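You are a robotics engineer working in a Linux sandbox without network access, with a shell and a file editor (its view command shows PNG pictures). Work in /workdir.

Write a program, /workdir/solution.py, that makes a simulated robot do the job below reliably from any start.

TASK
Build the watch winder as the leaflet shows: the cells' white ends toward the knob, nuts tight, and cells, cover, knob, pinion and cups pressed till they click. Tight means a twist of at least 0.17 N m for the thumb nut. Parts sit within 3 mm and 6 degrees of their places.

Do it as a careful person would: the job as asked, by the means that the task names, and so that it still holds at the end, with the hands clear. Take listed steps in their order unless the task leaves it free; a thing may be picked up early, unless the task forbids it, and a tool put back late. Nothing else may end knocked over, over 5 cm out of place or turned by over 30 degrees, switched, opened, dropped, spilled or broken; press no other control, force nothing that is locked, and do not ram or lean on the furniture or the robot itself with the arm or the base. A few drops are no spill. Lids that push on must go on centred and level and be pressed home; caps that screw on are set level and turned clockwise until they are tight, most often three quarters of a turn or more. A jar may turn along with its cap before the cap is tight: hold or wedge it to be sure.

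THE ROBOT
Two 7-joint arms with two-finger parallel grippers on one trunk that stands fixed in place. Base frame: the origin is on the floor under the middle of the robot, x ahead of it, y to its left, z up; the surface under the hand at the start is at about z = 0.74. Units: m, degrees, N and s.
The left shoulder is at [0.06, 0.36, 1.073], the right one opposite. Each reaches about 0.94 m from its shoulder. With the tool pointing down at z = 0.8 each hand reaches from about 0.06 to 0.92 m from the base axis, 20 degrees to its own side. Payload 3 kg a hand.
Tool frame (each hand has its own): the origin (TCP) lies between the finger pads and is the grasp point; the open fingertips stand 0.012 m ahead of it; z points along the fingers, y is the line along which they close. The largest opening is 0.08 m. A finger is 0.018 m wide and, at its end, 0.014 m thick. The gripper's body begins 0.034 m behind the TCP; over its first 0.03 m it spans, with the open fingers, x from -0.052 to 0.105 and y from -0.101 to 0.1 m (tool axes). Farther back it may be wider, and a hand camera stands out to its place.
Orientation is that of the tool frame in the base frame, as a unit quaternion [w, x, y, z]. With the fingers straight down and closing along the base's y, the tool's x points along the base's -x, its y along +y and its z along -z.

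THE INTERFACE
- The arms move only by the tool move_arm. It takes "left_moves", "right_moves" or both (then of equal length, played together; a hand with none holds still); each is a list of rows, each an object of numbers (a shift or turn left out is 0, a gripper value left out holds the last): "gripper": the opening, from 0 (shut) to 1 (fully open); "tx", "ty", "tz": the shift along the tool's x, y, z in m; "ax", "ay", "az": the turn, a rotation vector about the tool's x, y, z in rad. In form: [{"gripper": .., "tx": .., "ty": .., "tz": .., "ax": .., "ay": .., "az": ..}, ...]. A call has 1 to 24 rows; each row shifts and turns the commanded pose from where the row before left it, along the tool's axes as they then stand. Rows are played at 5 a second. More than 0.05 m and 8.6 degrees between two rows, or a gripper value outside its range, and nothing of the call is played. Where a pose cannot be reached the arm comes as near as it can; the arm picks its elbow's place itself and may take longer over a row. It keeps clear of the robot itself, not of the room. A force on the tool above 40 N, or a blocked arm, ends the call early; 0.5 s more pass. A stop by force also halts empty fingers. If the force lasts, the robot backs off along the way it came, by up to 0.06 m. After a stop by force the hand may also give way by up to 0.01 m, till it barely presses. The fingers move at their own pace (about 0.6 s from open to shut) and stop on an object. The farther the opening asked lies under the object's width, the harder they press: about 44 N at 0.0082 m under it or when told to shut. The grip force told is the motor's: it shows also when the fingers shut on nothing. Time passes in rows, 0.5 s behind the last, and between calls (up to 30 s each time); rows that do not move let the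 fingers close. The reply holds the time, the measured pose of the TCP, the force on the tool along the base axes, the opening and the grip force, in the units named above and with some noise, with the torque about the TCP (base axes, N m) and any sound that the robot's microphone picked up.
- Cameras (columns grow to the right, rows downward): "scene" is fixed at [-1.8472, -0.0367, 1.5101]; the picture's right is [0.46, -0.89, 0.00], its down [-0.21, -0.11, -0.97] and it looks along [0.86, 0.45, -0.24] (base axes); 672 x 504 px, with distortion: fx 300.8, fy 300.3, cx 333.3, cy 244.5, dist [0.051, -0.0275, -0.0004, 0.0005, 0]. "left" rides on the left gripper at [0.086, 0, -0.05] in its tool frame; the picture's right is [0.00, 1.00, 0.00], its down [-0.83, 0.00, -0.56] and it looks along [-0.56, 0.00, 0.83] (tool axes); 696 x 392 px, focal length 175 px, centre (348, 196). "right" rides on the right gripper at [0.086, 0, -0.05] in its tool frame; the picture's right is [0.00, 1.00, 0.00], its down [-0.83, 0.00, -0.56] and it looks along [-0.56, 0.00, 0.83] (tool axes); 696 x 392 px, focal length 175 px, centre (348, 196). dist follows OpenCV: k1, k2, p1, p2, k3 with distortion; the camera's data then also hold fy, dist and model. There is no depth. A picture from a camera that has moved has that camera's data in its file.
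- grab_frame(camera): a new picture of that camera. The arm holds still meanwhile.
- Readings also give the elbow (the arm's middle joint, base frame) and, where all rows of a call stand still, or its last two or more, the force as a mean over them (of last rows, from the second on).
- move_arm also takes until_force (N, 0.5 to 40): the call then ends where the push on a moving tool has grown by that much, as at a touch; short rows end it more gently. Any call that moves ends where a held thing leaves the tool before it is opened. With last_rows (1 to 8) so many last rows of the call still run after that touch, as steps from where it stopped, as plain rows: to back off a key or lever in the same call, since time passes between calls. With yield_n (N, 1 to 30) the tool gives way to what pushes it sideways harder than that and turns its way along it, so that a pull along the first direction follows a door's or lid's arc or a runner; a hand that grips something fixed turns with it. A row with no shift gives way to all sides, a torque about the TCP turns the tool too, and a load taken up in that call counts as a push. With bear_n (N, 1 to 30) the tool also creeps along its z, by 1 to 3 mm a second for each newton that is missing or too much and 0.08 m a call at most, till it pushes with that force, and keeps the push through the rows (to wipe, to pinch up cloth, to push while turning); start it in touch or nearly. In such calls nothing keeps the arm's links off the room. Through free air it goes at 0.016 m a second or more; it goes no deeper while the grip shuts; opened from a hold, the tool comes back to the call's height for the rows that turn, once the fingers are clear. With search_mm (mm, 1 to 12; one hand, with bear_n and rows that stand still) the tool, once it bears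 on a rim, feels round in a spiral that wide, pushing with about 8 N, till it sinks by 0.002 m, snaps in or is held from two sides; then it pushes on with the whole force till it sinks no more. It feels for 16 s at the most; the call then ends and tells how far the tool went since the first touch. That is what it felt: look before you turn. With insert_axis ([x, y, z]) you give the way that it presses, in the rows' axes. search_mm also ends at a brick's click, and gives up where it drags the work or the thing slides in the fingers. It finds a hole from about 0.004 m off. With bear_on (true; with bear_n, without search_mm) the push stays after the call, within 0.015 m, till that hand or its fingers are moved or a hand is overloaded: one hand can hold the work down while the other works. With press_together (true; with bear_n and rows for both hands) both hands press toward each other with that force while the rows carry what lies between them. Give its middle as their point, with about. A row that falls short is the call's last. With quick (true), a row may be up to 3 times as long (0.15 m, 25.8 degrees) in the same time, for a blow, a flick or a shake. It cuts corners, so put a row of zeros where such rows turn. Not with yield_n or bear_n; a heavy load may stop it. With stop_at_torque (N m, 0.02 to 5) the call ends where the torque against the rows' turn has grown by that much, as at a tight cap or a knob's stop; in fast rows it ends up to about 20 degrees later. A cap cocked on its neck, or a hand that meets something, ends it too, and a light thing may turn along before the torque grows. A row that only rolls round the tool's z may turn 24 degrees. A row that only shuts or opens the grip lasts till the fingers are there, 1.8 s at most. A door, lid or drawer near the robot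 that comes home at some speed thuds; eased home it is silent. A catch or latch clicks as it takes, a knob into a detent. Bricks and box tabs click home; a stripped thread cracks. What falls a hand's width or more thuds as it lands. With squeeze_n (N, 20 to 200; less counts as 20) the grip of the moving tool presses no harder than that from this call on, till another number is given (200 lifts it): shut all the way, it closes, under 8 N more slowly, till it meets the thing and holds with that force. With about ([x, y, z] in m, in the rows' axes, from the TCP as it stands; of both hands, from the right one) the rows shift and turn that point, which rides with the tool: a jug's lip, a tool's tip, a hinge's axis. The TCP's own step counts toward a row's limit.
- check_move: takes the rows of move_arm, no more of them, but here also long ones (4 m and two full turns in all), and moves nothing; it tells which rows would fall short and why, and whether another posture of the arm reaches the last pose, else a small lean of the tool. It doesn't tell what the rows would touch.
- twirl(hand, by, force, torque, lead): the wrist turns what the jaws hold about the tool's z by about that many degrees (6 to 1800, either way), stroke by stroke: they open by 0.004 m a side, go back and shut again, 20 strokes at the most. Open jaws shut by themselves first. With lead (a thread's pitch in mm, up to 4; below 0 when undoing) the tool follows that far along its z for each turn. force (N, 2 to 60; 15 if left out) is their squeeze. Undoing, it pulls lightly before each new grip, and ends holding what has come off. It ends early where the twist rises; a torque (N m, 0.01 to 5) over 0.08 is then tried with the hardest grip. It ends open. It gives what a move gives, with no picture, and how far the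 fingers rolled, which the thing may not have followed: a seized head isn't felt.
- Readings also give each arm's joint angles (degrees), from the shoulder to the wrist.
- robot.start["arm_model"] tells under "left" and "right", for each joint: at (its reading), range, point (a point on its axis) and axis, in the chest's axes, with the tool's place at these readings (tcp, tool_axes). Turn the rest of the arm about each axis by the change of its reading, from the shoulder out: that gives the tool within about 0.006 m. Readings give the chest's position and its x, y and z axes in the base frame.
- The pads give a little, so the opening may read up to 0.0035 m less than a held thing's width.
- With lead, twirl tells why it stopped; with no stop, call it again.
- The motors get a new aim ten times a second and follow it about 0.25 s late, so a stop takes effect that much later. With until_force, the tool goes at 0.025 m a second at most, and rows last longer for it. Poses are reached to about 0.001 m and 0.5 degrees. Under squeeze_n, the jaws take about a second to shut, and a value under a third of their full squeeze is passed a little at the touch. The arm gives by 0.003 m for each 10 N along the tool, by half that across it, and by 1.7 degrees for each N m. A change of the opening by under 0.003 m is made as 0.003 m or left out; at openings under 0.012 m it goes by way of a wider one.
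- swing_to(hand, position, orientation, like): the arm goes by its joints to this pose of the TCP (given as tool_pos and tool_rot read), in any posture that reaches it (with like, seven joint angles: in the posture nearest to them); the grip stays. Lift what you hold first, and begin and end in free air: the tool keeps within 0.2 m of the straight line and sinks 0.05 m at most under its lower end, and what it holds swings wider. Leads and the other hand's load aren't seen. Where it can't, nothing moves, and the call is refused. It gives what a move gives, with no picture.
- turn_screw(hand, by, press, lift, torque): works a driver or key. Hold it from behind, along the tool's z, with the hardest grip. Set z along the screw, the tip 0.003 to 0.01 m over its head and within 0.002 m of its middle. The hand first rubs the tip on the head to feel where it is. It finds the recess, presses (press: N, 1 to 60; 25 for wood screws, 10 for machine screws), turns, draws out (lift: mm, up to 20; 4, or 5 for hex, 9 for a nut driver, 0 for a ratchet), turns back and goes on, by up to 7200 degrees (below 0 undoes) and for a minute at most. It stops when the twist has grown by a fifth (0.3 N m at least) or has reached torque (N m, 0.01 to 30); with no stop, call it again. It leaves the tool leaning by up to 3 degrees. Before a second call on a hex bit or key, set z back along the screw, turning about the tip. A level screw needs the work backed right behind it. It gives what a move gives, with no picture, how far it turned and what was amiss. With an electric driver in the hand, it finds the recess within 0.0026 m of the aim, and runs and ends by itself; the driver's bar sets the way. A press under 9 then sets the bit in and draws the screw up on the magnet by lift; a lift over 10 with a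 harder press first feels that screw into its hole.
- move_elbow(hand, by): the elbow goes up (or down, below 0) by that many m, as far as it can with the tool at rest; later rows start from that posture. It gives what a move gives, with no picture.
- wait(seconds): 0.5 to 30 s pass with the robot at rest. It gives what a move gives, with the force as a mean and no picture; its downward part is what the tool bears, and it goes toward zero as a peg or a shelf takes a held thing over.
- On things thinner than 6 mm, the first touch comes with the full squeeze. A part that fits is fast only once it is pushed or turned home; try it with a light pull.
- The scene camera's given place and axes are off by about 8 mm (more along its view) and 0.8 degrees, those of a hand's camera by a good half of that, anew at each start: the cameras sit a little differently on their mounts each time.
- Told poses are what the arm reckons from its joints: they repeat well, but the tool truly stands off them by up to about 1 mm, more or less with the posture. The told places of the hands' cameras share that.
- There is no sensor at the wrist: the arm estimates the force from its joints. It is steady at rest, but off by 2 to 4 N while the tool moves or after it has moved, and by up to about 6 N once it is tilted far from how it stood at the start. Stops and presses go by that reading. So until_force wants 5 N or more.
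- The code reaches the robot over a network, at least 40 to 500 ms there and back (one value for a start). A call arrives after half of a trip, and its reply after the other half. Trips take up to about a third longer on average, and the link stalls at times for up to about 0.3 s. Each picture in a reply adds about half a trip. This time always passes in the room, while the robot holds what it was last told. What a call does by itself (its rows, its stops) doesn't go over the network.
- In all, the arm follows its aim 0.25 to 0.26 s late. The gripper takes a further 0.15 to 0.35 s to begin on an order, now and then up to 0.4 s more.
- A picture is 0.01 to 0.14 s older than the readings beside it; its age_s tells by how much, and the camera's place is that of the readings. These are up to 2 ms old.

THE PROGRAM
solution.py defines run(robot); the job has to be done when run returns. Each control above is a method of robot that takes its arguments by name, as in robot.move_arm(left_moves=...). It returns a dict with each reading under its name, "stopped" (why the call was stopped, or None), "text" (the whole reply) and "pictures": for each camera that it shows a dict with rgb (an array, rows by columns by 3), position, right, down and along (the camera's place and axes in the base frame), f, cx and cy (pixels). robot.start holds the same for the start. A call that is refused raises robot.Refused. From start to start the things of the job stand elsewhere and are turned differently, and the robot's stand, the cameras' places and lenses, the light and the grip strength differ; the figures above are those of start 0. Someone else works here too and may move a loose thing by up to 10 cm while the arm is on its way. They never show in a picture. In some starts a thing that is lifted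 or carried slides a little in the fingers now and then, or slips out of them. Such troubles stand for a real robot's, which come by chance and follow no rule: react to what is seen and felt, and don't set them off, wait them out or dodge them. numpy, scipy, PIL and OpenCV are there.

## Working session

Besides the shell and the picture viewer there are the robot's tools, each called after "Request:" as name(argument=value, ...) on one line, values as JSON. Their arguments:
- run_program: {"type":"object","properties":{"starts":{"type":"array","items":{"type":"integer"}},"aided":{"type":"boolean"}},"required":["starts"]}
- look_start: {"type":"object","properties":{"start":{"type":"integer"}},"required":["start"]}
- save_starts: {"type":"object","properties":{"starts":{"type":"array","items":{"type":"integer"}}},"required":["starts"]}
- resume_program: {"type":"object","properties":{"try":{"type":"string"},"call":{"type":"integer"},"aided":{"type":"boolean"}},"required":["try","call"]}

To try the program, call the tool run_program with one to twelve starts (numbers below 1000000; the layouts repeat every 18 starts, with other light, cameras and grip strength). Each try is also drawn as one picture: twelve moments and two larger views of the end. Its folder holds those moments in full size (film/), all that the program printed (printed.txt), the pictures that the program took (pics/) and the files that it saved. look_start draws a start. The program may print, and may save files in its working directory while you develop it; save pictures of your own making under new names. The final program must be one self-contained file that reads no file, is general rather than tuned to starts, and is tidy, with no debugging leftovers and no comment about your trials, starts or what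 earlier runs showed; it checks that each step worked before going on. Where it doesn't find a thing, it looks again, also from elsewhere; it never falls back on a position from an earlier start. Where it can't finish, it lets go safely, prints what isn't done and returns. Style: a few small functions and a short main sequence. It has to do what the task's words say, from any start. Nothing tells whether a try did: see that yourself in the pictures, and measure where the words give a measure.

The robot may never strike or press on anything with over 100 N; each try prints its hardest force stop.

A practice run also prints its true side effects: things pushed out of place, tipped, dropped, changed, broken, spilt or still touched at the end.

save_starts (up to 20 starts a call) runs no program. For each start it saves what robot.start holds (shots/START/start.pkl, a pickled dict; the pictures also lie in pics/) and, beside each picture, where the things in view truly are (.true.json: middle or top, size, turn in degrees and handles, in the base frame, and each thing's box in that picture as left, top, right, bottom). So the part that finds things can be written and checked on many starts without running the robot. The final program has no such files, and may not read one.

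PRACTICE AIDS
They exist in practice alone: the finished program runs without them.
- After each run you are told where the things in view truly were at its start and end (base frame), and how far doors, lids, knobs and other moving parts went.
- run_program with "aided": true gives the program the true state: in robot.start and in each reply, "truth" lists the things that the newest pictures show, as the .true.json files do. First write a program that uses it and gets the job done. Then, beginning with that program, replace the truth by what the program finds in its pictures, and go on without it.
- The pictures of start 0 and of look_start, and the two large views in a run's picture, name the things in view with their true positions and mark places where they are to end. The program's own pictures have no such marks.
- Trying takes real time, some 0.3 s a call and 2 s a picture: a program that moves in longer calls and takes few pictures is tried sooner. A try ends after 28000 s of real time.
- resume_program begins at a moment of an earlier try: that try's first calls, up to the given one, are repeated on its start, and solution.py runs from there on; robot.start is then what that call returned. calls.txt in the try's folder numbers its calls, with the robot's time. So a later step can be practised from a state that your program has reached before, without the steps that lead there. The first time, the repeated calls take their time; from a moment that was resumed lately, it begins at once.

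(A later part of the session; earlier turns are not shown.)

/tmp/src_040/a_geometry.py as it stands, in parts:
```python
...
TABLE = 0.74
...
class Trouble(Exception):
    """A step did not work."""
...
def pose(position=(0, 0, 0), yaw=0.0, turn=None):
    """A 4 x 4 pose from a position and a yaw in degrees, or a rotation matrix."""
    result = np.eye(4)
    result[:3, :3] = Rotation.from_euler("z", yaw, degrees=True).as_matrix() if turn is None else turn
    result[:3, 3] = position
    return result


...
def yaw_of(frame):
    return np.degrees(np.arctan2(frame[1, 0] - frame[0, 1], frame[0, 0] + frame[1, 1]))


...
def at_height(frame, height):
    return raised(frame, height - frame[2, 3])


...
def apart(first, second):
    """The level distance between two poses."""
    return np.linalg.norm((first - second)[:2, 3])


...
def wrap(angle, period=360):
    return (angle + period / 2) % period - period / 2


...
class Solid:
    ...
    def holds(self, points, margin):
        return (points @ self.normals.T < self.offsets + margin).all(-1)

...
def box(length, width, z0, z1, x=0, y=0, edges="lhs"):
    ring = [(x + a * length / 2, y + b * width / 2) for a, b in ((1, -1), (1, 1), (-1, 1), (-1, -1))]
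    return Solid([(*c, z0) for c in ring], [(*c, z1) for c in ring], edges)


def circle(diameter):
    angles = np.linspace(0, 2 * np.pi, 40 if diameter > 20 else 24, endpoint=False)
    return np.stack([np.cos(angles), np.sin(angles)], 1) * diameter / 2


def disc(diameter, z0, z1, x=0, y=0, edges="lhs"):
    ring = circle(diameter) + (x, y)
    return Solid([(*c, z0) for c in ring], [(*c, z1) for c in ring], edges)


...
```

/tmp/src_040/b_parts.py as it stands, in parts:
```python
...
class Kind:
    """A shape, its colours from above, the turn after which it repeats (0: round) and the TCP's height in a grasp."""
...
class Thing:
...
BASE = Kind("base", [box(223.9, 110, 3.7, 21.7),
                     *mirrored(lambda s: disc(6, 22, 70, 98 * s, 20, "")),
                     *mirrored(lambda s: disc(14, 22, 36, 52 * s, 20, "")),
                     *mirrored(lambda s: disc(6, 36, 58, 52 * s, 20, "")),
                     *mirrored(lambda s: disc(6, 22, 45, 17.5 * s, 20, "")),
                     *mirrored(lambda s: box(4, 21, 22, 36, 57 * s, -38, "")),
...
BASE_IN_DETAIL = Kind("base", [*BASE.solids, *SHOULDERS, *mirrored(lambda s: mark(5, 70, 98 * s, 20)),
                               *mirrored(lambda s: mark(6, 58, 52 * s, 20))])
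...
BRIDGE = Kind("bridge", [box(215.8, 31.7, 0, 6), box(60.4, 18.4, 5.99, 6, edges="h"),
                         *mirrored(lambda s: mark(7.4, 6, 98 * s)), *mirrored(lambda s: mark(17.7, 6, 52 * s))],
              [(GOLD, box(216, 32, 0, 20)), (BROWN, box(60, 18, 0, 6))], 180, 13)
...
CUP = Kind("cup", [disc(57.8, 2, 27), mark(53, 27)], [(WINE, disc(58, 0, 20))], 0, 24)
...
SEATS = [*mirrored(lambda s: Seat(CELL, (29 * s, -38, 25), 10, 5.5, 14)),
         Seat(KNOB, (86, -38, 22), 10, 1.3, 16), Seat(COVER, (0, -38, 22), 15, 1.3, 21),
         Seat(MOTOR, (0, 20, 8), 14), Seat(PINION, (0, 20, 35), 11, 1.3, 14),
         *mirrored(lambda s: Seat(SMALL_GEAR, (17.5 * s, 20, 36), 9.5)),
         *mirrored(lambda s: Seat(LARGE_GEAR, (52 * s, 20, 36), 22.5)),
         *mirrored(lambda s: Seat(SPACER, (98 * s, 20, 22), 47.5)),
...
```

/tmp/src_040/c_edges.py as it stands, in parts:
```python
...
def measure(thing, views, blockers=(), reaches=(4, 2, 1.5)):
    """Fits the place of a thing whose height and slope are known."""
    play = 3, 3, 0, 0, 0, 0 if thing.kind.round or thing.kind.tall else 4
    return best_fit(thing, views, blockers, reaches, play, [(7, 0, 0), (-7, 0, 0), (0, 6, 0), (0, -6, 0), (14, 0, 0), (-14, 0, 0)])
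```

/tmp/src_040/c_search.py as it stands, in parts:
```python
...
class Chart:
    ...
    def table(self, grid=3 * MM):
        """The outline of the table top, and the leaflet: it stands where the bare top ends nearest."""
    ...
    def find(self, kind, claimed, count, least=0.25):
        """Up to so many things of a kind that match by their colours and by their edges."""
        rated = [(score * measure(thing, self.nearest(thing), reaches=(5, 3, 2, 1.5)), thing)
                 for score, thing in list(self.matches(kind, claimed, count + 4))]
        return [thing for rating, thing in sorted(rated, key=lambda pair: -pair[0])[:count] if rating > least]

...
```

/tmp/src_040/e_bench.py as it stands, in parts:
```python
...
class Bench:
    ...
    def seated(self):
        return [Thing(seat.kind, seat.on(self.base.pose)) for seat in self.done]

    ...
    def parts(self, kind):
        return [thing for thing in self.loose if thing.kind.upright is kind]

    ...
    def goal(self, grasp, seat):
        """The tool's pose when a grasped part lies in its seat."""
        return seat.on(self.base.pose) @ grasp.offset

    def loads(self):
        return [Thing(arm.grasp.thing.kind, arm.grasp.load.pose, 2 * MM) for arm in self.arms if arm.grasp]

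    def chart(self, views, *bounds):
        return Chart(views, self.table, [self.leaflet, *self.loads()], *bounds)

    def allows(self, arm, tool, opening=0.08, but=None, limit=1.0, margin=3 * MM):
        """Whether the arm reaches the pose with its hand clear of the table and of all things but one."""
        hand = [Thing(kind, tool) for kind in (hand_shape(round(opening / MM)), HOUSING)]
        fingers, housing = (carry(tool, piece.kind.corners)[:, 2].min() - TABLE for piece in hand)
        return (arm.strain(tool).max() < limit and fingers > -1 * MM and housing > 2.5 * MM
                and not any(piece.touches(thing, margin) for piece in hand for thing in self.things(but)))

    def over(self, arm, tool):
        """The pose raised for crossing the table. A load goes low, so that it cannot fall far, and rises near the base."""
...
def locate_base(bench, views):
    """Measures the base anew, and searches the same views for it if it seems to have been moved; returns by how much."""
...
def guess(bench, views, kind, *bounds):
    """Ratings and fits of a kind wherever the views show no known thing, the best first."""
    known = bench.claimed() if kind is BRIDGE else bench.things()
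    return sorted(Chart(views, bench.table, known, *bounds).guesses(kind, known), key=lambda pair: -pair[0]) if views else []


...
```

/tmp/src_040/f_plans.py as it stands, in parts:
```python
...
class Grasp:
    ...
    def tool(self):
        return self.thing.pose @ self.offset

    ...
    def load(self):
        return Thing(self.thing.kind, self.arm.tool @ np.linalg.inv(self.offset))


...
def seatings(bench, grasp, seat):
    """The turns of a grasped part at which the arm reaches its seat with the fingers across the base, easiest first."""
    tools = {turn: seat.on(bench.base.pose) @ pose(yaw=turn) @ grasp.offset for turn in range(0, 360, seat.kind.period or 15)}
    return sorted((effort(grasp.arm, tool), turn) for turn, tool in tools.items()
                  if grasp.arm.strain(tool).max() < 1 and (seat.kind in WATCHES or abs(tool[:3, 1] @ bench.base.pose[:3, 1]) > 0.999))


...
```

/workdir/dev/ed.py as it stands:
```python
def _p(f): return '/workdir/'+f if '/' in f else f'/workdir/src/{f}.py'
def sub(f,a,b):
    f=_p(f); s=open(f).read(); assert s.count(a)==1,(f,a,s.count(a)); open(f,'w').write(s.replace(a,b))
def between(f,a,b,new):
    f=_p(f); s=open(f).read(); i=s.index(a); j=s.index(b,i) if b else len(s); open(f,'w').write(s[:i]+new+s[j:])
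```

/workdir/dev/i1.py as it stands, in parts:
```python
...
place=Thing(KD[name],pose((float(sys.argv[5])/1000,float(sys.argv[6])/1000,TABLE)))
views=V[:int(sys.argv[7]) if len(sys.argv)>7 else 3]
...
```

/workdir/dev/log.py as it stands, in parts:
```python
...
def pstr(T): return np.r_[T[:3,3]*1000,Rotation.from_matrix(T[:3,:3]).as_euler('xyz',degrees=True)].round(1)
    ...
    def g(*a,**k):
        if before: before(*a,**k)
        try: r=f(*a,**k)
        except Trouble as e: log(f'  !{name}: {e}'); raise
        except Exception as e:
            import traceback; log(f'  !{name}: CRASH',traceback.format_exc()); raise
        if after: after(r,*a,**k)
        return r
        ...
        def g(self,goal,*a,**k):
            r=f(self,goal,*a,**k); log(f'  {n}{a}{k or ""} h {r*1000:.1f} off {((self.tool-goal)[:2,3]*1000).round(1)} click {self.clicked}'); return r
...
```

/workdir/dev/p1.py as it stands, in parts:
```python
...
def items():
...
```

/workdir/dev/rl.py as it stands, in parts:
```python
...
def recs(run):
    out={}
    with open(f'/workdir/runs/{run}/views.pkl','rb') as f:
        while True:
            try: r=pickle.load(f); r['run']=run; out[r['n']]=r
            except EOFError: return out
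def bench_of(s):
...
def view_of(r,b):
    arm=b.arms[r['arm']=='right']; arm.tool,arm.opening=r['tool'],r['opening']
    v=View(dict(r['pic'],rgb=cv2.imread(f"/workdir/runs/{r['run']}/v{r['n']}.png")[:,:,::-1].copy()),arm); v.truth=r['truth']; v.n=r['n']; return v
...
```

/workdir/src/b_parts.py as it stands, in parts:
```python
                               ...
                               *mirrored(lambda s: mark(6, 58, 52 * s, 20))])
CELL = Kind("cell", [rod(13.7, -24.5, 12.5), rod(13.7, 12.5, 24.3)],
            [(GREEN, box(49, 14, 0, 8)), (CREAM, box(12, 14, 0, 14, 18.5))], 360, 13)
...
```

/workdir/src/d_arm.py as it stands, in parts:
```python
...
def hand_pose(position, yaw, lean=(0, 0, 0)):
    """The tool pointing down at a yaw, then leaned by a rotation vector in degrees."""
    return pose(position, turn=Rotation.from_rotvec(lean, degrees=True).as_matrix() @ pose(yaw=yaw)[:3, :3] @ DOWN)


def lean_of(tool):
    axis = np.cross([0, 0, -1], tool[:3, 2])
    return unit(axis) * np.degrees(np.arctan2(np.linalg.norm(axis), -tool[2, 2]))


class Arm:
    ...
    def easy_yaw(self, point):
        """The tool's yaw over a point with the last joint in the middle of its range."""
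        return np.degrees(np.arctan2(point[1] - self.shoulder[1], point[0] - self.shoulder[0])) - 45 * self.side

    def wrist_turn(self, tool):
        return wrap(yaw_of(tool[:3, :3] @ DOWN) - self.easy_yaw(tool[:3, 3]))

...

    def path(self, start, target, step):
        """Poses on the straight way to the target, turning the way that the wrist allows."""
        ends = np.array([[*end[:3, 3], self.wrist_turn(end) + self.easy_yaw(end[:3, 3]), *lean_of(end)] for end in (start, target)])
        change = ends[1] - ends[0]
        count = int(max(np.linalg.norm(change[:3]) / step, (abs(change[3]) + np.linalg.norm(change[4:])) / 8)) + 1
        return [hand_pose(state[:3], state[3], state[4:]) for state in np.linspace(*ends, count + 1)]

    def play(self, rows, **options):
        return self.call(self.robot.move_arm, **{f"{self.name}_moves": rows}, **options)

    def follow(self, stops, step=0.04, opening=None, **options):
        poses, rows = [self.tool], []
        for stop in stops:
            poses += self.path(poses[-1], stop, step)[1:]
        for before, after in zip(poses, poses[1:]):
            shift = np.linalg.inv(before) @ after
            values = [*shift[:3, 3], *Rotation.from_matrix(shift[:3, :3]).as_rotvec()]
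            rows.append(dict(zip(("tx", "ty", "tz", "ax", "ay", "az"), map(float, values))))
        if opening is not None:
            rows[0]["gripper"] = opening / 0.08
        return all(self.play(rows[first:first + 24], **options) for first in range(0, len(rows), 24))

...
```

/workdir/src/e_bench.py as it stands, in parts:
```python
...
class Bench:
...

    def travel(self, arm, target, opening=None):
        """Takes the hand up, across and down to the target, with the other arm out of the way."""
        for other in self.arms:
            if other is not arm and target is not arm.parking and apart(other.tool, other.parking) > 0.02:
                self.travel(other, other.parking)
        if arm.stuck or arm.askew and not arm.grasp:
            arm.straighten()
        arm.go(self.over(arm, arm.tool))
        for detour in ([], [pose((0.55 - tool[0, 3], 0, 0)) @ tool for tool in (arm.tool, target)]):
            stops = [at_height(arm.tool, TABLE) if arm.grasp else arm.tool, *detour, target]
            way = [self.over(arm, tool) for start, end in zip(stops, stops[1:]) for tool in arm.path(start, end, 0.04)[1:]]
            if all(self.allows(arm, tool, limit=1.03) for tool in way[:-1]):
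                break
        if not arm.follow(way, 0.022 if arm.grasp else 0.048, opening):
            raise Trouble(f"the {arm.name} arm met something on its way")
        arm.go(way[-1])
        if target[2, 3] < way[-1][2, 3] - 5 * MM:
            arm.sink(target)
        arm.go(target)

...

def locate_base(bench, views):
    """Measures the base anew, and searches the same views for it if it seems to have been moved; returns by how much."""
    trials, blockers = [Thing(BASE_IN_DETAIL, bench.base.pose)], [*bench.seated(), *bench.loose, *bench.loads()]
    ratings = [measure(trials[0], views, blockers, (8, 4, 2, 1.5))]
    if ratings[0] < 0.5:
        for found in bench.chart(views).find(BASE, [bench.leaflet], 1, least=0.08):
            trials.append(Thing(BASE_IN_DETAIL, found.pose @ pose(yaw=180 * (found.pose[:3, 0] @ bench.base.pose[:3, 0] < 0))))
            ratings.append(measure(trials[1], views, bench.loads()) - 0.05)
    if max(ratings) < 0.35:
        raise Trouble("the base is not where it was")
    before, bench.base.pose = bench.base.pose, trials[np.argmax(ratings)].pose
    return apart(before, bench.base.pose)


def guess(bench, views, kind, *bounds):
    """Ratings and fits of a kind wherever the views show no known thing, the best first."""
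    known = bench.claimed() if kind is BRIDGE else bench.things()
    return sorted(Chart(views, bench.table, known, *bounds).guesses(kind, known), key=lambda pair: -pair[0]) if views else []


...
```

```bash
cd /workdir/dev; export OMP_NUM_THREADS=1 OPENBLAS_NUM_THREADS=1; cat > b3.py <<'E'
from rl import *
O=[o for o in pickle.load(open('/tmp/b2.pkl','rb')) if o[2:4]==(12,True) and o[0]!='041_start166']
R={r:recs(r) for r in {o[0] for o in O}}
C=[]
for o in O:
    b=bench_of(R[o[0]][o[1]]['state']); C.append((b,view_of(R[o[0]][o[1]],b)))
kn=[disc(24,22,36,86,-38,"lh"), disc(21.5,36,38,86,-38,"h")]
for name,ex in dict(a=[box(124.8,28.3,22,42.3,0,-38),*kn],b=[box(124.8,28.3,22,43,0,-38),*kn],c=[box(124.8,28.3,22,43,0,-38,"h"),*kn],d=[box(124.8,28.3,22,43,0,-38,"h"),kn[1]],e=kn,f=[box(124.8,28.3,22,43,0,-38,"h")],g=[box(124.8,28.3,22,43.5,0,-38,"h"),kn[1]]).items():
    K=Kind('base',[*BASE_IN_DETAIL.solids,*ex]); E=[]
    for b,v in C:
        tr=[t for t in v.truth if t['name']=='winder base']; t=Thing(K,b.base.pose); a=measure(t,[v],[*b.seated(),*b.loose,*b.loads()],(8,4,2,1.5))
        if tr: E.append((t.pose[:2,:2].T@(np.array(tr[0]['centre'][:2])-t.place[:2])*1000).tolist()+[wrap(tr[0]['yaw']-yaw_of(t.pose)),a,*pstr(np.linalg.inv(b.base.pose)@t.pose)[[0,1,5]]])
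    E=np.array(E); print(name,E.mean(0),E.std(0),E[:,3].min())
E
python3 b3.py; cd ..; grep -n -E "^    #(86[0-9]|90[0-9]|91[0-9]) " runs/041_start169/log.txt | grep look | cut -c1-40 | tr '\n' ' '; cat dev/i1.py; python3 - <<'E'
import pickle
with open('/workdir/runs/041_start169/views.pkl','rb') as f:
    while True:
        try: r=pickle.load(f)
        except EOFError: break
        if r['n']>864:
            t=[(x['centre'],x['tilt']) for x in r['truth'] if x['name']=='thumb nut' and x['centre'][2]<0.8]
            if t: print(r['n'],t)
E
```

```text
a [-0.11  0.54  0.17  0.85  0.1  -0.59 -0.09] [0.5  0.53 0.35 0.07 0.3  0.4  0.2 ] 0.6562470896436424
b [-0.06  0.16  0.17  0.82  0.05 -0.2  -0.09] [0.53 0.53 0.34 0.09 0.28 0.37 0.15] 0.5841151343482774
c [ 0.08  0.11  0.16  0.9  -0.09 -0.16 -0.09] [0.76 0.54 0.34 0.06 0.62 0.42 0.16] 0.725
d [ 0.1   0.11  0.15  0.92 -0.11 -0.16 -0.07] [0.75 0.54 0.35 0.06 0.61 0.42 0.16] 0.725
e [ 0.04 -0.    0.1   0.93 -0.05 -0.05 -0.02] [0.54 0.6  0.38 0.1  0.28 0.44 0.2 ] 0.6897342045198788
f [ 0.12  0.09  0.1   0.93 -0.13 -0.14 -0.02] [0.74 0.55 0.34 0.06 0.61 0.42 0.17] 0.725
g [ 0.11 -0.15  0.09  0.89 -0.12  0.11 -0.01] [0.73 0.56 0.39 0.08 0.53 0.44 0.22] 0.6855345911949685
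1063:    #863 look right 1102:    #900 look left 1104:    #902 look left 1110:    #906 look right 1114:    #910 look right 1118:    #914 look right 1122:    #918 look right # i1.py RUN FROM TO kindname : redo an inspect offline, print the best fits per group of views
from rl import *
run,a,z,name=sys.argv[1],int(sys.argv[2]),int(sys.argv[3]),sys.argv[4]
R=recs(run); ns=[n for n in R if a<n<=z]; b=bench_of(R[ns[0]]['state']); b.loose=[t for t in b.loose if t.kind.upright is not KD[name]]
V=[view_of(R[n],b) for n in ns]
for v in V: print(v.n,v.arm.name,pstr(v.tool).round())
tr=[t for v in V for t in v.truth if t['name']==NAMES.get(name,name)]; print(tr[0]['centre'],tr[0]['yaw'],tr[0]['tilt'])
place=Thing(KD[name],pose((float(sys.argv[5])/1000,float(sys.argv[6])/1000,TABLE)))
views=V[:int(sys.argv[7]) if len(sys.argv)>7 else 3]
F=guess(b,views,KD[name],*around(place,0.045))
for r,t in F[:6]: print('guess %.0f'%r,KD[name].postures.index(t.kind),pstr(t.pose).round(1))
G=sorted(guess_any_pose(b,views,place),key=lambda p:-p[0])
for r,t in G[:4]: print('any %.0f'%r,KD[name].postures.index(t.kind),pstr(t.pose).round(1))
sheet([overlay(v,[x[0][1]],b.things(),330,30) for x in (F,G) if x for v in views],len(views))
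870 [([0.803, -0.233, 0.761], 32)]
872 [([0.803, -0.233, 0.761], 32)]
874 [([0.803, -0.233, 0.761], 32)]
876 [([0.803, -0.233, 0.761], 32)]
883 [([0.803, -0.233, 0.761], 32)]
885 [([0.803, -0.233, 0.761], 32)]
887 [([0.803, -0.233, 0.761], 32)]
889 [([0.803, -0.233, 0.761], 32)]
891 [([0.803, -0.233, 0.761], 32)]
893 [([0.803, -0.233, 0.761], 32)]
896 [([0.803, -0.233, 0.761], 32)]
898 [([0.803, -0.233, 0.761], 32)]
900 [([0.803, -0.233, 0.761], 32)]
902 [([0.803, -0.233, 0.761], 32)]
906 [([0.803, -0.233, 0.761], 32)]
910 [([0.803, -0.233, 0.761], 32)]
914 [([0.803, -0.233, 0.761], 32)]
918 [([0.803, -0.233, 0.761], 32)]
931 [([0.803, -0.233, 0.761], 32)]
935 [([0.803, -0.233, 0.761], 32)]
951 [([0.803, -0.233, 0.761], 32)]
953 [([0.803, -0.233, 0.761], 32)]
956 [([0.803, -0.233, 0.761], 32)]
958 [([0.803, -0.233, 0.761], 32)]
964 [([0.803, -0.233, 0.761], 32)]
966 [([0.803, -0.233, 0.761], 32)]
968 [([0.803, -0.233, 0.761], 32)]
970 [([0.803, -0.233, 0.761], 32)]
972 [([0.803, -0.233, 0.761], 32)]
975 [([0.803, -0.233, 0.761], 32)]
977 [([0.803, -0.233, 0.761], 32)]
979 [([0.803, -0.233, 0.761], 32)]
983 [([0.803, -0.233, 0.761], 32)]
987 [([0.803, -0.233, 0.761], 32)]
991 [([0.803, -0.233, 0.761], 32)]
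1003 [([0.803, -0.233, 0.761], 32)]
1008 [([0.803, -0.233, 0.761], 32)]
1012 [([0.803, -0.233, 0.761], 32)]
1028 [([0.803, -0.233, 0.761], 32)]
1030 [([0.803, -0.233, 0.761], 32)]
1033 [([0.803, -0.233, 0.761], 32)]
1035 [([0.803, -0.233, 0.761], 32)]
1041 [([0.803, -0.233, 0.761], 32)]
1043 [([0.803, -0.233, 0.761], 32)]
1045 [([0.803, -0.233, 0.761], 32)]
1047 [([0.803, -0.233, 0.761], 32)]
1049 [([0.803, -0.233, 0.761], 32)]
1051 [([0.803, -0.233, 0.761], 32)]
1054 [([0.803, -0.233, 0.761], 32)]
1056 [([0.803, -0.233, 0.761], 32)]
1058 [([0.803, -0.233, 0.761], 32)]
1060 [([0.803, -0.233, 0.761], 32)]
1064 [([0.803, -0.233, 0.761], 32)]
1068 [([0.803, -0.233, 0.761], 32)]
1072 [([0.803, -0.233, 0.761], 32)]
1076 [([0.803, -0.233, 0.761], 32)]
1089 [([0.803, -0.233, 0.761], 32)]
1093 [([0.803, -0.233, 0.761], 32)]
1105 [([0.803, -0.233, 0.761], 32)]
1109 [([0.803, -0.233, 0.761], 32)]
1122 [([0.803, -0.233, 0.761], 32)]
1124 [([0.803, -0.233, 0.761], 32)]
1126 [([0.803, -0.233, 0.761], 32)]
1129 [([0.803, -0.233, 0.761], 32)]
1131 [([0.803, -0.233, 0.761], 32)]
1133 [([0.803, -0.233, 0.761], 32)]
1136 [([0.803, -0.233, 0.761], 32)]
1138 [([0.803, -0.233, 0.761], 32)]
1140 [([0.803, -0.233, 0.761], 32)]
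1142 [([0.803, -0.233, 0.761], 32)]
1146 [([0.803, -0.233, 0.761], 32)]
1150 [([0.803, -0.233, 0.761], 32)]
1154 [([0.803, -0.233, 0.761], 32)]
1158 [([0.803, -0.233, 0.761], 32)]
1171 [([0.803, -0.233, 0.761], 32)]
1175 [([0.803, -0.233, 0.761], 32)]
1182 [([0.803, -0.233, 0.761], 32)]
1184 [([0.803, -0.233, 0.761], 32)]
1187 [([0.803, -0.233, 0.761], 32)]
1191 [([0.803, -0.233, 0.761], 32)]
1193 [([0.803, -0.233, 0.761], 32)]
1195 [([0.803, -0.233, 0.761], 32)]
1197 [([0.803, -0.233, 0.761], 32)]
1200 [([0.803, -0.233, 0.761], 32)]
1202 [([0.803, -0.233, 0.761], 32)]
1208 [([0.803, -0.233, 0.761], 32)]
1210 [([0.803, -0.233, 0.761], 32)]
1212 [([0.803, -0.233, 0.761], 32)]
1214 [([0.803, -0.233, 0.761], 32)]
1216 [([0.803, -0.233, 0.761], 32)]
1220 [([0.803, -0.233, 0.761], 32)]
1222 [([0.803, -0.233, 0.761], 32)]
1224 [([0.803, -0.233, 0.761], 32)]
1236 [([0.803, -0.233, 0.761], 32)]
1243 [([0.803, -0.233, 0.761], 32)]
1247 [([0.803, -0.233, 0.761], 32)]
1251 [([0.803, -0.233, 0.761], 32)]
1263 [([0.803, -0.233, 0.761], 32)]
1268 [([0.803, -0.233, 0.761], 32)]
1272 [([0.803, -0.233, 0.761], 32)]
1288 [([0.803, -0.233, 0.761], 32)]
1290 [([0.803, -0.233, 0.761], 32)]
1293 [([0.803, -0.233, 0.761], 32)]
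1295 [([0.803, -0.233, 0.761], 32)]
1301 [([0.803, -0.233, 0.761], 32)]
1303 [([0.803, -0.233, 0.761], 32)]
1305 [([0.803, -0.233, 0.761], 32)]
1307 [([0.803, -0.233, 0.761], 32)]
1309 [([0.803, -0.233, 0.761], 32)]
1311 [([0.803, -0.233, 0.761], 32)]
1314 [([0.803, -0.233, 0.761], 32)]
1316 [([0.803, -0.233, 0.761], 32)]
1318 [([0.803, -0.233, 0.761], 32)]
1320 [([0.803, -0.233, 0.761], 32)]
1324 [([0.803, -0.233, 0.761], 32)]
1328 [([0.803, -0.233, 0.761], 32)]
1339 [([0.803, -0.233, 0.761], 32)]
1343 [([0.803, -0.233, 0.761], 32)]
1347 [([0.803, -0.233, 0.761], 32)]
1351 [([0.803, -0.233, 0.761], 32)]
1355 [([0.803, -0.233, 0.761], 32)]
1364 [([0.803, -0.233, 0.761], 32)]
1368 [([0.803, -0.233, 0.761], 32)]
1380 [([0.803, -0.233, 0.761], 32)]
1384 [([0.803, -0.233, 0.761], 32)]
1393 [([0.803, -0.233, 0.761], 32)]
1395 [([0.803, -0.233, 0.761], 32)]
1397 [([0.803, -0.233, 0.761], 32)]
1400 [([0.803, -0.233, 0.761], 32)]
1402 [([0.803, -0.233, 0.761], 32)]
1404 [([0.803, -0.233, 0.761], 32)]
1407 [([0.803, -0.233, 0.761], 32)]
1409 [([0.803, -0.233, 0.761], 32)]
1411 [([0.803, -0.233, 0.761], 32)]
1413 [([0.803, -0.233, 0.761], 32)]
1417 [([0.803, -0.233, 0.761], 32)]
1424 [([0.803, -0.233, 0.761], 32)]
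1433 [([0.803, -0.233, 0.761], 32)]
1437 [([0.803, -0.233, 0.761], 32)]
1441 [([0.803, -0.233, 0.761], 32)]
1445 [([0.803, -0.233, 0.761], 32)]
1458 [([0.803, -0.233, 0.761], 32)]
1462 [([0.803, -0.233, 0.761], 32)]
1469 [([0.803, -0.233, 0.761], 32)]
1471 [([0.803, -0.233, 0.761], 32)]
1479 [([0.803, -0.233, 0.761], 32)]
1482 [([0.803, -0.233, 0.761], 32)]
1489 [([0.803, -0.233, 0.761], 32)]
1491 [([0.803, -0.233, 0.761], 32)]
1494 [([0.803, -0.233, 0.761], 32)]
1496 [([0.803, -0.233, 0.761], 32)]
1498 [([0.803, -0.233, 0.761], 32)]
1500 [([0.803, -0.233, 0.761], 32)]
1502 [([0.803, -0.233, 0.761], 32)]
1504 [([0.803, -0.233, 0.761], 32)]
1506 [([0.803, -0.233, 0.761], 32)]
1509 [([0.803, -0.233, 0.761], 32)]
1511 [([0.803, -0.233, 0.761], 32)]
1513 [([0.803, -0.233, 0.761], 32)]
1516 [([0.803, -0.233, 0.761], 32)]
1520 [([0.803, -0.233, 0.761], 32)]
1524 [([0.803, -0.233, 0.761], 32)]
1537 [([0.803, -0.233, 0.761], 32)]
1555 [([0.803, -0.233, 0.761], 32)]
1559 [([0.803, -0.233, 0.761], 32)]
1563 [([0.803, -0.233, 0.761], 32)]
1575 [([0.803, -0.233, 0.761], 32)]
1577 [([0.803, -0.233, 0.761], 32)]
1581 [([0.803, -0.233, 0.761], 32)]
1583 [([0.803, -0.233, 0.761], 32)]
1589 [([0.803, -0.233, 0.761], 32)]
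1591 [([0.803, -0.233, 0.761], 32)]
1593 [([0.803, -0.233, 0.761], 32)]
1595 [([0.803, -0.233, 0.761], 32)]
1597 [([0.803, -0.233, 0.761], 32)]
1599 [([0.803, -0.233, 0.761], 32)]
1602 [([0.803, -0.233, 0.761], 32)]
1604 [([0.803, -0.233, 0.761], 32)]
1606 [([0.803, -0.233, 0.761], 32)]
1608 [([0.803, -0.233, 0.761], 32)]
1611 [([0.803, -0.233, 0.761], 32)]
1615 [([0.803, -0.233, 0.761], 32)]
1619 [([0.803, -0.233, 0.761], 32)]
1624 [([0.803, -0.233, 0.761], 32)]
1628 [([0.803, -0.233, 0.761], 32)]
1637 [([0.803, -0.233, 0.761], 32)]
1641 [([0.803, -0.233, 0.761], 32)]
1652 [([0.803, -0.233, 0.761], 32)]
1656 [([0.803, -0.233, 0.761], 32)]
```

```bash
cd /workdir/dev; python3 - <<'E'
from ed import *
sub('b_parts','''CELL = Kind("cell",''','''COVERED_BASE = Kind("base", [*BASE_IN_DETAIL.solids, box(124.8, 28.3, 22, 43, 0, -38),
                             disc(24, 22, 36, 86, -38, "lh"), disc(21.5, 36, 38, 86, -38, "h")])
CELL = Kind("cell",''')
between('e_bench','def locate_base','def guess(','''def locate_base(bench, views):
    """Measures the base anew, and searches the same views for it if it seems to have been moved; returns by how much.

    A held bridge hides nearly all of the base but its cover and knob.
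    """
    shape = COVERED_BASE if any(load.kind is BRIDGE for load in bench.loads()) else BASE_IN_DETAIL
    trials, blockers = [Thing(shape, bench.base.pose)], [*bench.seated(), *bench.loose, *bench.loads()]
    ratings = [measure(trials[0], views, blockers, (8, 4, 2, 1.5))]
    if ratings[0] < 0.5:
        for found in bench.chart(views).find(BASE, [bench.leaflet], 1, least=0.08):
            trials.append(Thing(shape, found.pose @ pose(yaw=180 * (found.pose[:3, 0] @ bench.base.pose[:3, 0] < 0))))
            ratings.append(measure(trials[1], views, bench.loads()) - 0.05)
    if max(ratings) < 0.35:
        raise Trouble("the base is not where it was")
    before, bench.base.pose = bench.base.pose, trials[np.argmax(ratings)].pose
    return apart(before, bench.base.pose)


''')
sub('e_bench','''    def travel(self, arm, target, opening=None):''','''    def ways(self, arm, target):
        """Ways across the table to a target, the best first: straight, but with a small load round the open cups."""
        start = at_height(arm.tool, TABLE) if arm.grasp else arm.tool
        cups = self.parts(CUP) if arm.grasp and not arm.grasp.thing.kind.long else []
        passes = [min(arm.path([start, target]), key=lambda tool: apart(tool, cup.pose)) for cup in cups]
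        swerves = [pose((*aside, 0)) @ tool for width in (0.08, 0.16) for aside in circle(width) for tool in passes]
        detours = [[], *([tool] for tool in swerves if self.table.holds(tool[:3, 3], -0.08)),
                   [pose((0.55 - tool[0, 3], 0, 0)) @ tool for tool in (start, target)]]
        ways = [arm.path([start, *detour, target]) for detour in detours]
        return sorted(ways, key=lambda way: -min([0.06, *(apart(tool, cup.pose) for tool in way for cup in cups)])) + ways[-1:]

    def travel(self, arm, target, opening=None):''')
sub('e_bench','''        for detour in ([], [pose((0.55 - tool[0, 3], 0, 0)) @ tool for tool in (arm.tool, target)]):
            stops = [at_height(arm.tool, TABLE) if arm.grasp else arm.tool, *detour, target]
            way = [self.over(arm, tool) for start, end in zip(stops, stops[1:]) for tool in arm.path(start, end, 0.04)[1:]]
''','''        for way in self.ways(arm, target):
            way = [self.over(arm, tool) for tool in way]
''')
between('d_arm','    def path(self','    def play(','''    def path(self, stops, step=0.04):
        """The poses that follow the first stop on the straight ways between the stops, turning the way that the wrist allows."""
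        ends = np.array([[*stop[:3, 3], self.wrist_turn(stop) + self.easy_yaw(stop[:3, 3]), *lean_of(stop)] for stop in stops])
        states = []
        for start, change in zip(ends, np.diff(ends, axis=0)):
            count = int(max(np.linalg.norm(change[:3]) / step, (abs(change[3]) + np.linalg.norm(change[4:])) / 8)) + 1
            states.extend(np.linspace(start, start + change, count + 1)[1:])
        return [hand_pose(state[:3], state[3], state[4:]) for state in states]

''')
sub('d_arm','''        poses, rows = [self.tool], []
        for stop in stops:
            poses += self.path(poses[-1], stop, step)[1:]
''','''        poses, rows = [self.tool, *self.path([self.tool, *stops], step)], []
''')
E
grep -n "\.path(" ../src/*.py; cat > w1.py <<'E'
from rl import *
import glob,re
n=0;m=0;T=0
for d in sorted(glob.glob('/workdir/runs/041_*')+glob.glob('/workdir/runs/039_*')):
    run=d.split('/')[-1]; R=recs(run); ns=sorted(R)
    for a,z in zip(ns,ns[1:]):
        if R[a]['held'] and R[z]['held'] and apart(R[a]['tool'],R[z]['tool'])>0.05:
            b=bench_of(R[a]['state']); arm=b.arms[R[a]['arm']=='right']; arm.tool=R[a]['tool']; t0=time.time()
            W=b.ways(arm,R[z]['tool']); ok=False
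            for k,way in enumerate(W):
                way=[b.over(arm,t) for t in way]
                if all(b.allows(arm,t,limit=1.03) for t in way[:-1]): ok=True; break
            T=max(T,time.time()-t0); n+=1
            L=sum(apart(p,q) for p,q in zip([arm.tool]+way,way)); S=apart(arm.tool,way[-1])
            if L>S+0.002 or not ok:
                m+=1; print(run,a,R[a]['held'][0],'ok',ok,k,'straight %.0f way %.0f'%(S*1000,L*1000),'clear %.0f'%(1000*min([1]+[apart(t,c.pose) for t in way for c in b.parts(CUP)])))
print(n,m,T)
E
OMP_NUM_THREADS=1 python3 w1.py
```

```text
../src/d_arm.py:75:        poses, rows = [self.tool, *self.path([self.tool, *stops], step)], []
../src/e_bench.py:74:        passes = [min(arm.path([start, target]), key=lambda tool: apart(tool, cup.pose)) for cup in cups]
../src/e_bench.py:78:        ways = [arm.path([start, *detour, target]) for detour in detours]
039_start148 1211 cup ok True 0 straight 282 way 293 clear 78
039_start150 716 thumb nut ok True 0 straight 289 way 331 clear 75
039_start150 982 thumb nut ok True 35 straight 257 way 274 clear 91
039_start150 1141 thumb nut ok True 0 straight 397 way 450 clear 77
039_start152 96 cell ok True 1 straight 245 way 265 clear 331
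039_start152 693 cup ok True 0 straight 350 way 360 clear 75
039_start153 92 cell ok True 69 straight 446 way 519 clear 105
039_start155 735 cup ok True 0 straight 395 way 403 clear 60
039_start156 526 thumb nut ok True 0 straight 434 way 469 clear 75
041_start161 356 small gear ok True 0 straight 219 way 222 clear 64
041_start161 764 thumb nut ok True 0 straight 417 way 422 clear 76
041_start165 148 cell ok True 0 straight 390 way 412 clear 62
041_start165 300 pinion ok True 0 straight 363 way 365 clear 62
041_start165 455 spacer ok True 0 straight 384 way 394 clear 63
041_start168 575 thumb nut ok True 0 straight 291 way 333 clear 75
041_start170 101 cell ok True 1 straight 245 way 265 clear 329
041_start170 696 cup ok True 0 straight 350 way 360 clear 74
041_start171 93 cell ok True 65 straight 444 way 478 clear 128
041_start171 622 thumb nut ok True 0 straight 529 way 733 clear 81
528 19 0.6030659675598145
```

```bash
cd /workdir/dev; python3 - <<'E'
from ed import *
between('e_bench','    def ways(self','    def travel(','''    def ways(self, arm, target):
        """Ways across the table to a target, the best first: straight, round a cup that a load could drop into, or by the middle."""
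        def nearness(*tools):
            return max([0, *(0.06 - apart(tool, cup.pose) for tool in tools for cup in cups)])

        start = at_height(arm.tool, TABLE) if arm.grasp else arm.tool
        cups = self.parts(CUP) if arm.grasp and not arm.grasp.thing.kind.long else []
        worst = max(arm.path([start, target]), key=nearness)
        swerves = [pose((*aside, 0)) @ worst for width in (0.08, 0.16, 0.24) for aside in circle(width) if nearness(worst)]
        detours = [[], *([tool] for tool in swerves if self.table.holds(tool[:3, 3], -0.08)),
                   [pose((0.55 - tool[0, 3], 0, 0)) @ tool for tool in (start, target)]]
        ways = [arm.path([start, *detour, target]) for detour in detours]
        return sorted(ways, key=lambda way: nearness(*way)) + ways[-1:]

''')
E
OMP_NUM_THREADS=1 python3 w1.py; python3 - <<'E'
from rl import *
R=recs('041_start169'); b=bench_of(R[863]['state']); arm=b.arms[1]; arm.tool=R[863]['tool']; g=arm.grasp; seat=SEATS[14]
g.offset=pose(yaw=seatings(b,g,seat)[0][1])@g.offset
print([c.place for c in b.parts(CUP)]); print([(t[:2,3]*1000).round().tolist() for t in b.ways(arm,b.over(arm,b.goal(g,seat)))[0]])
E
```

```text
039_start148 1211 cup ok True 0 straight 282 way 293 clear 78
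039_start150 716 thumb nut ok True 0 straight 289 way 331 clear 75
039_start150 982 thumb nut ok True 1 straight 257 way 547 clear 62
039_start150 1141 thumb nut ok True 0 straight 397 way 432 clear 67
039_start152 96 cell ok True 1 straight 245 way 341 clear 331
039_start152 693 cup ok True 0 straight 350 way 360 clear 75
039_start153 92 cell ok True 1 straight 446 way 626 clear 104
039_start155 735 cup ok True 0 straight 395 way 403 clear 60
039_start156 526 thumb nut ok True 0 straight 434 way 469 clear 75
041_start160 184 knob ok True 1 straight 330 way 452 clear 136
041_start161 356 small gear ok True 0 straight 219 way 222 clear 64
041_start161 764 thumb nut ok True 0 straight 417 way 422 clear 76
041_start165 148 cell ok True 0 straight 390 way 412 clear 62
041_start165 300 pinion ok True 0 straight 363 way 365 clear 62
041_start165 455 spacer ok True 0 straight 384 way 387 clear 66
041_start168 575 thumb nut ok True 0 straight 291 way 333 clear 75
041_start170 101 cell ok True 1 straight 245 way 341 clear 329
041_start170 696 cup ok True 0 straight 350 way 360 clear 74
041_start171 93 cell ok True 1 straight 444 way 621 clear 106
041_start171 622 thumb nut ok True 0 straight 529 way 581 clear 69
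528 20 0.0766136646270752
[array([ 0.68, -0.41,  0.74]), array([ 0.81, -0.22,  0.74])]
[[848.0, -307.0], [859.0, -276.0], [870.0, -245.0], [880.0, -214.0], [861.0, -181.0], [841.0, -149.0], [821.0, -117.0], [802.0, -85.0], [782.0, -53.0], [762.0, -21.0], [743.0, 12.0], [723.0, 44.0], [703.0, 76.0]]
```

```bash
cd /workdir/dev; python3 - <<'E'
from ed import *
sub('e_bench','for aside in circle(width) if','for aside in -circle(width) if')
E
cd ..; awk 'length>130' src/*.py | wc -l; awk 'length>120{print FILENAME":"FNR": "$0}' src/*.py | sed 's#src/##'
```

```text
36
b_parts.py:32:         return np.ptp(np.vstack([s.corners for s in self.solids if s.corners[:, 2].max() > (self.grip - 12) * MM]) @ axis)
b_parts.py:75:         rings = [[(x * wide, side * opening / 2 + (side + y) * thick / 2, z) for x, y in ((1, -1), (1, 1), (-1, 1), (-1, -1))]
b_parts.py:85:         corners, waist = carry(turn, kind.corners), carry(turn, (0, 0, min(kind.solids[0].corners[-1, 2] - 2 * MM, 14.5 * MM)))
b_parts.py:88:         lying = Kind(kind.name, [solid.moved(turn) for solid in kind.solids], [(colour or paint, solid.moved(turn)) for paint, solid in kind.patches],
b_parts.py:98:     twins = Rotation.from_euler("xz", list(itertools.product(rolls, range(0, 360, 2 if kind.round else kind.period))), degrees=True).as_matrix()
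b_parts.py:134: FITTINGS = Kind("fittings of the base", [*SHOULDERS, box(21, 25, 21.6, 21.7, 0, 20, "h"), box(118, 21, 22, 24, 0, -38, "h"),
b_parts.py:142: COVER = Kind("cover", [box(124.8, 28.3, 0, 20.3), box(119, 22.5, 0, 0.01, edges="l")], [(BROWN, box(125, 28, 0, 20))], 180, 20)
b_parts.py:143: KNOB = Kind("knob", [disc(24, 0, 14, edges="lh"), disc(21.5, 14, 16, edges="h"), bore(7)], [(STEEL, disc(23, 0, 16))], 0, 18, shiny=True)
b_parts.py:146: PINION = Kind("pinion", [disc(16.4, 0, 8), disc(12, 8, 14, edges="hs"), mark(3, 14), bore(3)], [(RED, disc(16, 0, 10))], 0, 13.5)
b_parts.py:151: SPACER = Kind("spacer", [disc(16, 0, 29), mark(7.7, 29), bore(7.7)], [(STEEL, disc(16, 0, 29)), (BLACK, mark(7.7, 29))], 0, 27)
b_parts.py:161: CELL_REST = Kind("cell rest", [box(132, 28, 0, 7.8), *[box(6, 4, 7.8, 13, x, y, "") for x in (-56, -18, 18, 56) for y in (-9.7, 9.7)]],
b_parts.py:163: BRIDGE_REST = Kind("bridge rest", [box(162, 50, 0, 5), *mirrored(lambda s: box(14, 58, 0, 14, 72 * s))], [(WOOD, box(162, 52, 0, 6))], 180)
b_parts.py:167: for part, tilts in ((KNOB, (90, 180)), (MOTOR, (90,)), (PINION, (103, 180, 90)), (SMALL_GEAR, (112, 180)), (LARGE_GEAR, (123,)),
b_parts.py:182:     """A part's place on the base (mm) and, as heights over that place, where its guide begins and where it first bears."""
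c_edges.py:11:         self.lens = np.array([[picture["f"], 0, picture["cx"] - 0.5], [0, picture["f"], picture["cy"] - 0.5], [0, 0, 1]])
c_edges.py:30:     return np.float32(cv2.remap(image, pixels[..., 0], pixels[..., 1], cv2.INTER_LINEAR, borderMode=cv2.BORDER_REPLICATE))
c_edges.py:85:     scale = np.tile(np.repeat([MM, np.pi / 180], 3), len(things) + 1) * np.concatenate([play] * len(things) + [mount_play])
c_edges.py:97:             step = np.linalg.solve(rows.T @ (rows * weights[:, None]) + np.eye(len(scale)), rows.T @ (weights * offsets) - moved)
c_edges.py:114:     """Fits a thing from its supposed pose and, lest the fit catch on a wrong edge, from shifted ones (mm); returns the agreement."""
c_edges.py:130:     return best_fit(thing, views, blockers, reaches, play, [(7, 0, 0), (-7, 0, 0), (0, 6, 0), (0, -6, 0), (14, 0, 0), (-14, 0, 0)])
c_search.py:15:                                         np.int32((self.high - self.low) / grid), flags=cv2.INTER_LINEAR | cv2.WARP_INVERSE_MAP)
c_search.py:22:         bare = cv2.morphologyEx(np.uint8(seen & (np.linalg.norm(colours[..., :2], axis=2) < 0.14)), cv2.MORPH_OPEN, np.ones((5, 5)))
c_search.py:37:         """The best places for a kind outside the claimed things, with a rim of bare table round it, as scores and things."""
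c_search.py:52:                 cv2.polylines(cv2.fillConvexPoly(best, hull, 0), [hull], True, 0, int(np.ptp(kind.corners[:, :2], 0).min() * 0.8 / grid))
c_search.py:74:             for trial in [trial for height in {TABLE, spot.place[2]} for trial in turns_of(spot.kind, at_height(spot.pose, height))]:
c_search.py:78:                 refine([trial], views, (4, 4, rock, rock, rock, 0 if trial.kind.round else 10), claimed, (8, 5, 3, 2, 1.5))
c_search.py:86:     return [Thing(kind, place @ middle @ pose(yaw=yaw) @ np.linalg.inv(middle)) for yaw in range(0, kind.period if kind.tilt % 180 else 1, 20)]
c_search.py:108:     return np.dstack([colours @ np.float32([[1, 0, 1 / 3], [-1, 1, 1 / 3], [0, -1, 1 / 3]]) * weight[..., None], weight])
c_search.py:125:     base.pose = max((base.pose, base.pose @ pose(yaw=180)), key=lambda place: measure(Thing(FITTINGS, place), nearest, reaches=(1.5,)))
c_search.py:145:     """Sets a watch's x toward its crown, if by the fine lines on its dial one turn has that lead over all others; tells whether it has."""
c_tumble.py:12:     return cv2.GaussianBlur(np.dstack([layer[..., :3] / (layer[..., 3:] + 1e-30), edges.real, edges.imag]), (0, 0), blur)
c_tumble.py:29:         first, second = (eyes @ normals.T > (edges[:, :3] * normals).sum(1) for normals in (edges[:, 6:9], edges[:, 9:12]))
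c_tumble.py:32:         start, end = (view.project(np.einsum("nij,nj->ni", turns[trial], edges[point, :3] + step * edges[point, 3:6] - kind.middle) + middles[trial])
c_tumble.py:35:         total += 0.5 * (np.maximum(match, 0) ** 4).mean(1) - np.bincount(trial, (read(start)[:, 3:] @ (1, 1j) * along).real, len(turns)) / 40
c_tumble.py:42:     for corners in sorted((carry(thing.pose, solid.corners) for thing in known for solid in thing.kind.solids), key=lambda c: c[:, 2].max()):
c_tumble.py:49:     """The likeliest of many poses in which a kind could lie within a chart: strewn at random, then improved by small steps."""
c_tumble.py:51:     postures = Rotation.from_matrix(chance.choice([posture.turn[:3, :3] @ kind.turn[:3, :3].T for posture in kind.upright.postures], count))
c_tumble.py:62:             spins = Rotation.from_rotvec(chance.normal(0, step / np.hypot(*np.ptp(kind.corners, 0)[[[1, 0, 0], [2, 2, 1]]]) * 2, (keep, 3)))
c_tumble.py:67:     return [in_posture(Thing(kind, pose(middle - turn @ kind.middle, turn=turn))) for turn, middle in zip(turns, middles)]
d_arm.py:53:         """How near a pose is to the limits of the wrist's turn and bend, the stretch and the way across the body; 1 is at them."""
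d_arm.py:57:         bend = np.degrees(np.arctan2(across, along) - np.arccos(min((stretch ** 2 + 0.0476) / (0.7856 * stretch), 1))) - 12
d_arm.py:60:         return np.maximum([turn / 152, (30 - bend) / 56, inward / 0.38, abs(stretch - 0.468) / 0.24, -self.side * tool[1, 3] / 0.26], 0)
d_arm.py:63:         """The poses that follow the first stop on the straight ways between the stops, turning the way that the wrist allows."""
d_arm.py:64:         ends = np.array([[*stop[:3, 3], self.wrist_turn(stop) + self.easy_yaw(stop[:3, 3]), *lean_of(stop)] for stop in stops])
d_arm.py:102:         self.call(self.robot.swing_to, hand=self.name, position=ready[:3, 3].tolist(), orientation=[0, 0, 1, 0], like=[0, 0, 0, 118, 0, 62, 0])
e_bench.py:26:         return [thing for thing in (self.leaflet, self.base, *self.rests, *self.seated(), *self.loose) if thing and thing is not but]
e_bench.py:62:         """The pose raised for crossing the table. A load goes low, so that it cannot fall far, and rises near the base."""
e_bench.py:65:         points = carry(tool, np.vstack([carry(np.linalg.inv(arm.grasp.offset), arm.grasp.thing.kind.cloud), HOUSING.cloud]))
e_bench.py:71:         """Ways across the table to a target, the best first: straight, round a cup that a load could drop into, or by the middle."""
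e_bench.py:78:         swerves = [pose((*aside, 0)) @ worst for width in (0.08, 0.16, 0.24) for aside in -circle(width) if nearness(worst)]
e_bench.py:122:     """Views of the arm's half of the table, leaning back for its near edge; each survey takes them from other places."""
e_bench.py:136:     views = look_from(bench, arm, max(plans, key=lambda tools: sum(bench.allows(arm, tool, margin=15 * MM) for tool in tools)))
e_bench.py:167:     return sorted(Chart(views, bench.table, known, *bounds).guesses(kind, known), key=lambda pair: -pair[0]) if views else []
e_bench.py:188:     lowest = bench.top() + thing.kind.upright.height + 0.026 if apart(thing.pose, bench.base.pose) < BASE.size else TABLE + 0.07
e_bench.py:200:         if len(tried) < 4 and all(apart(thing.pose, other.pose) > 0.04 for other in tried) and max(fit[0] for fit in fits) < BEYOND_DOUBT:
e_bench.py:272:         thing.pose = pose(trial.place, turn=thing.pose[:3, :3]) if thing.kind.round and not thing.perched else trial.pose
f_plans.py:33:     """A tool moved aside along its x and leaned about its closing axis, raised so that the fingers' corners come no lower."""
f_plans.py:46:     """The grasps by these offsets and widths that are in reach and clear of all else and have not failed before, easiest first."""
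f_plans.py:47:     for grasp in sorted((Grasp(arm, thing, *hold) for hold in holds for arm in bench.arms), key=lambda grasp: effort(grasp.arm, grasp.tool)):
f_plans.py:61:     """The offset centred between the sides that the pads would meet, and their distance, if they lie opposite and well on the pads."""
f_plans.py:73:     """Any grasps that lift a thing, however it lies: the usual ones at growing leans, then random ones with ever less hold and room."""
f_plans.py:79:         yaw, lean, aside, rise, roll = chance.uniform(-1, 1, 5) * (180, 52, daring * (6 + kind.size / 3 / MM), daring * 14, daring * 0.25)
f_plans.py:82:             if not any(Thing(hand_shape(round(grasp.width / MM) + gap), grasp.tool).touches(thing, 0) for gap in (3, 10)):
f_plans.py:88:     tools = {turn: seat.on(bench.base.pose) @ pose(yaw=turn) @ grasp.offset for turn in range(0, 360, seat.kind.period or 15)}
f_plans.py:90:                   if grasp.arm.strain(tool).max() < 1 and (seat.kind in WATCHES or abs(tool[:3, 1] @ bench.base.pose[:3, 1]) > 0.999))
f_plans.py:138:     """A pose on the table to which the grasp can take its thing, level or with the hand as given, and from which that can go to its seat."""
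f_plans.py:161:             for lean in (0, 20, -20, 35, -35) for aside in (0, 5, -5) for arm in bench.arms for yaw in range(90, 450, 180 if kind.long else 30)]
f_plans.py:168:     touches = [touch for touch in fingertips_on(bench, thing) if bench.allows(touch.arm, touch.tool, touch.width, thing, margin=MM)]
f_plans.py:174:             steps.append(levelled(thing.pose) @ pose(yaw=turn) @ pose(way * length) @ np.linalg.inv(levelled(thing.pose)))
f_plans.py:176:             free = [touch for touch in free if bench.allows(touch.arm, steps[-1] @ touch.tool, touch.width, thing, margin=MM)]
f_plans.py:177:             if not (free and bench.table.holds(moved.place + (0, 0, 0.01), -0.05)) or any(moved.touches(other, -1.5 * MM) for other in others):
f_plans.py:179:             rating = min(room.query(moved.place[:2])[0], 0.11 if kind.long else 0.06) - 0.04 * length - 3 * MM * bool(turn)
f_plans.py:186:     """A pose on the table at which the hand leans as far as it can the other way, and so stands its toppled thing up."""
f_plans.py:193:     return stopover(bench, grasp, None, keep_clear, pose((0, 0, 15 * MM), turn=grasp.tool[:3, :3])) if place is None and grasp.thing.perched else place
f_plans.py:222:             swept = np.any([solid.holds(carry(np.linalg.inv(step), points), 8 * MM) for step in route for solid in DRAGGED], 0)
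g_steps.py:64:     """Takes a thing up and sets it down elsewhere. One that lay awry is then looked at closely, unless it now stands on end."""
g_steps.py:84:     """Moves a thing to a free place on the table; if no hand gets at it, what is in the way goes first, or it is slid out."""
g_steps.py:88:             place = landing(bench, grasp, seat, keep_clear) if first is thing else landing(bench, grasp, None, [first, *keep_clear])
g_steps.py:178:     """Makes up for a part having slid down in the fingers, or a watch having turned; returns how well it is seen there."""
g_steps.py:255:     """Looks whether a part that has been let go lies in its seat; one that stands high or turned counts as loose again."""
```

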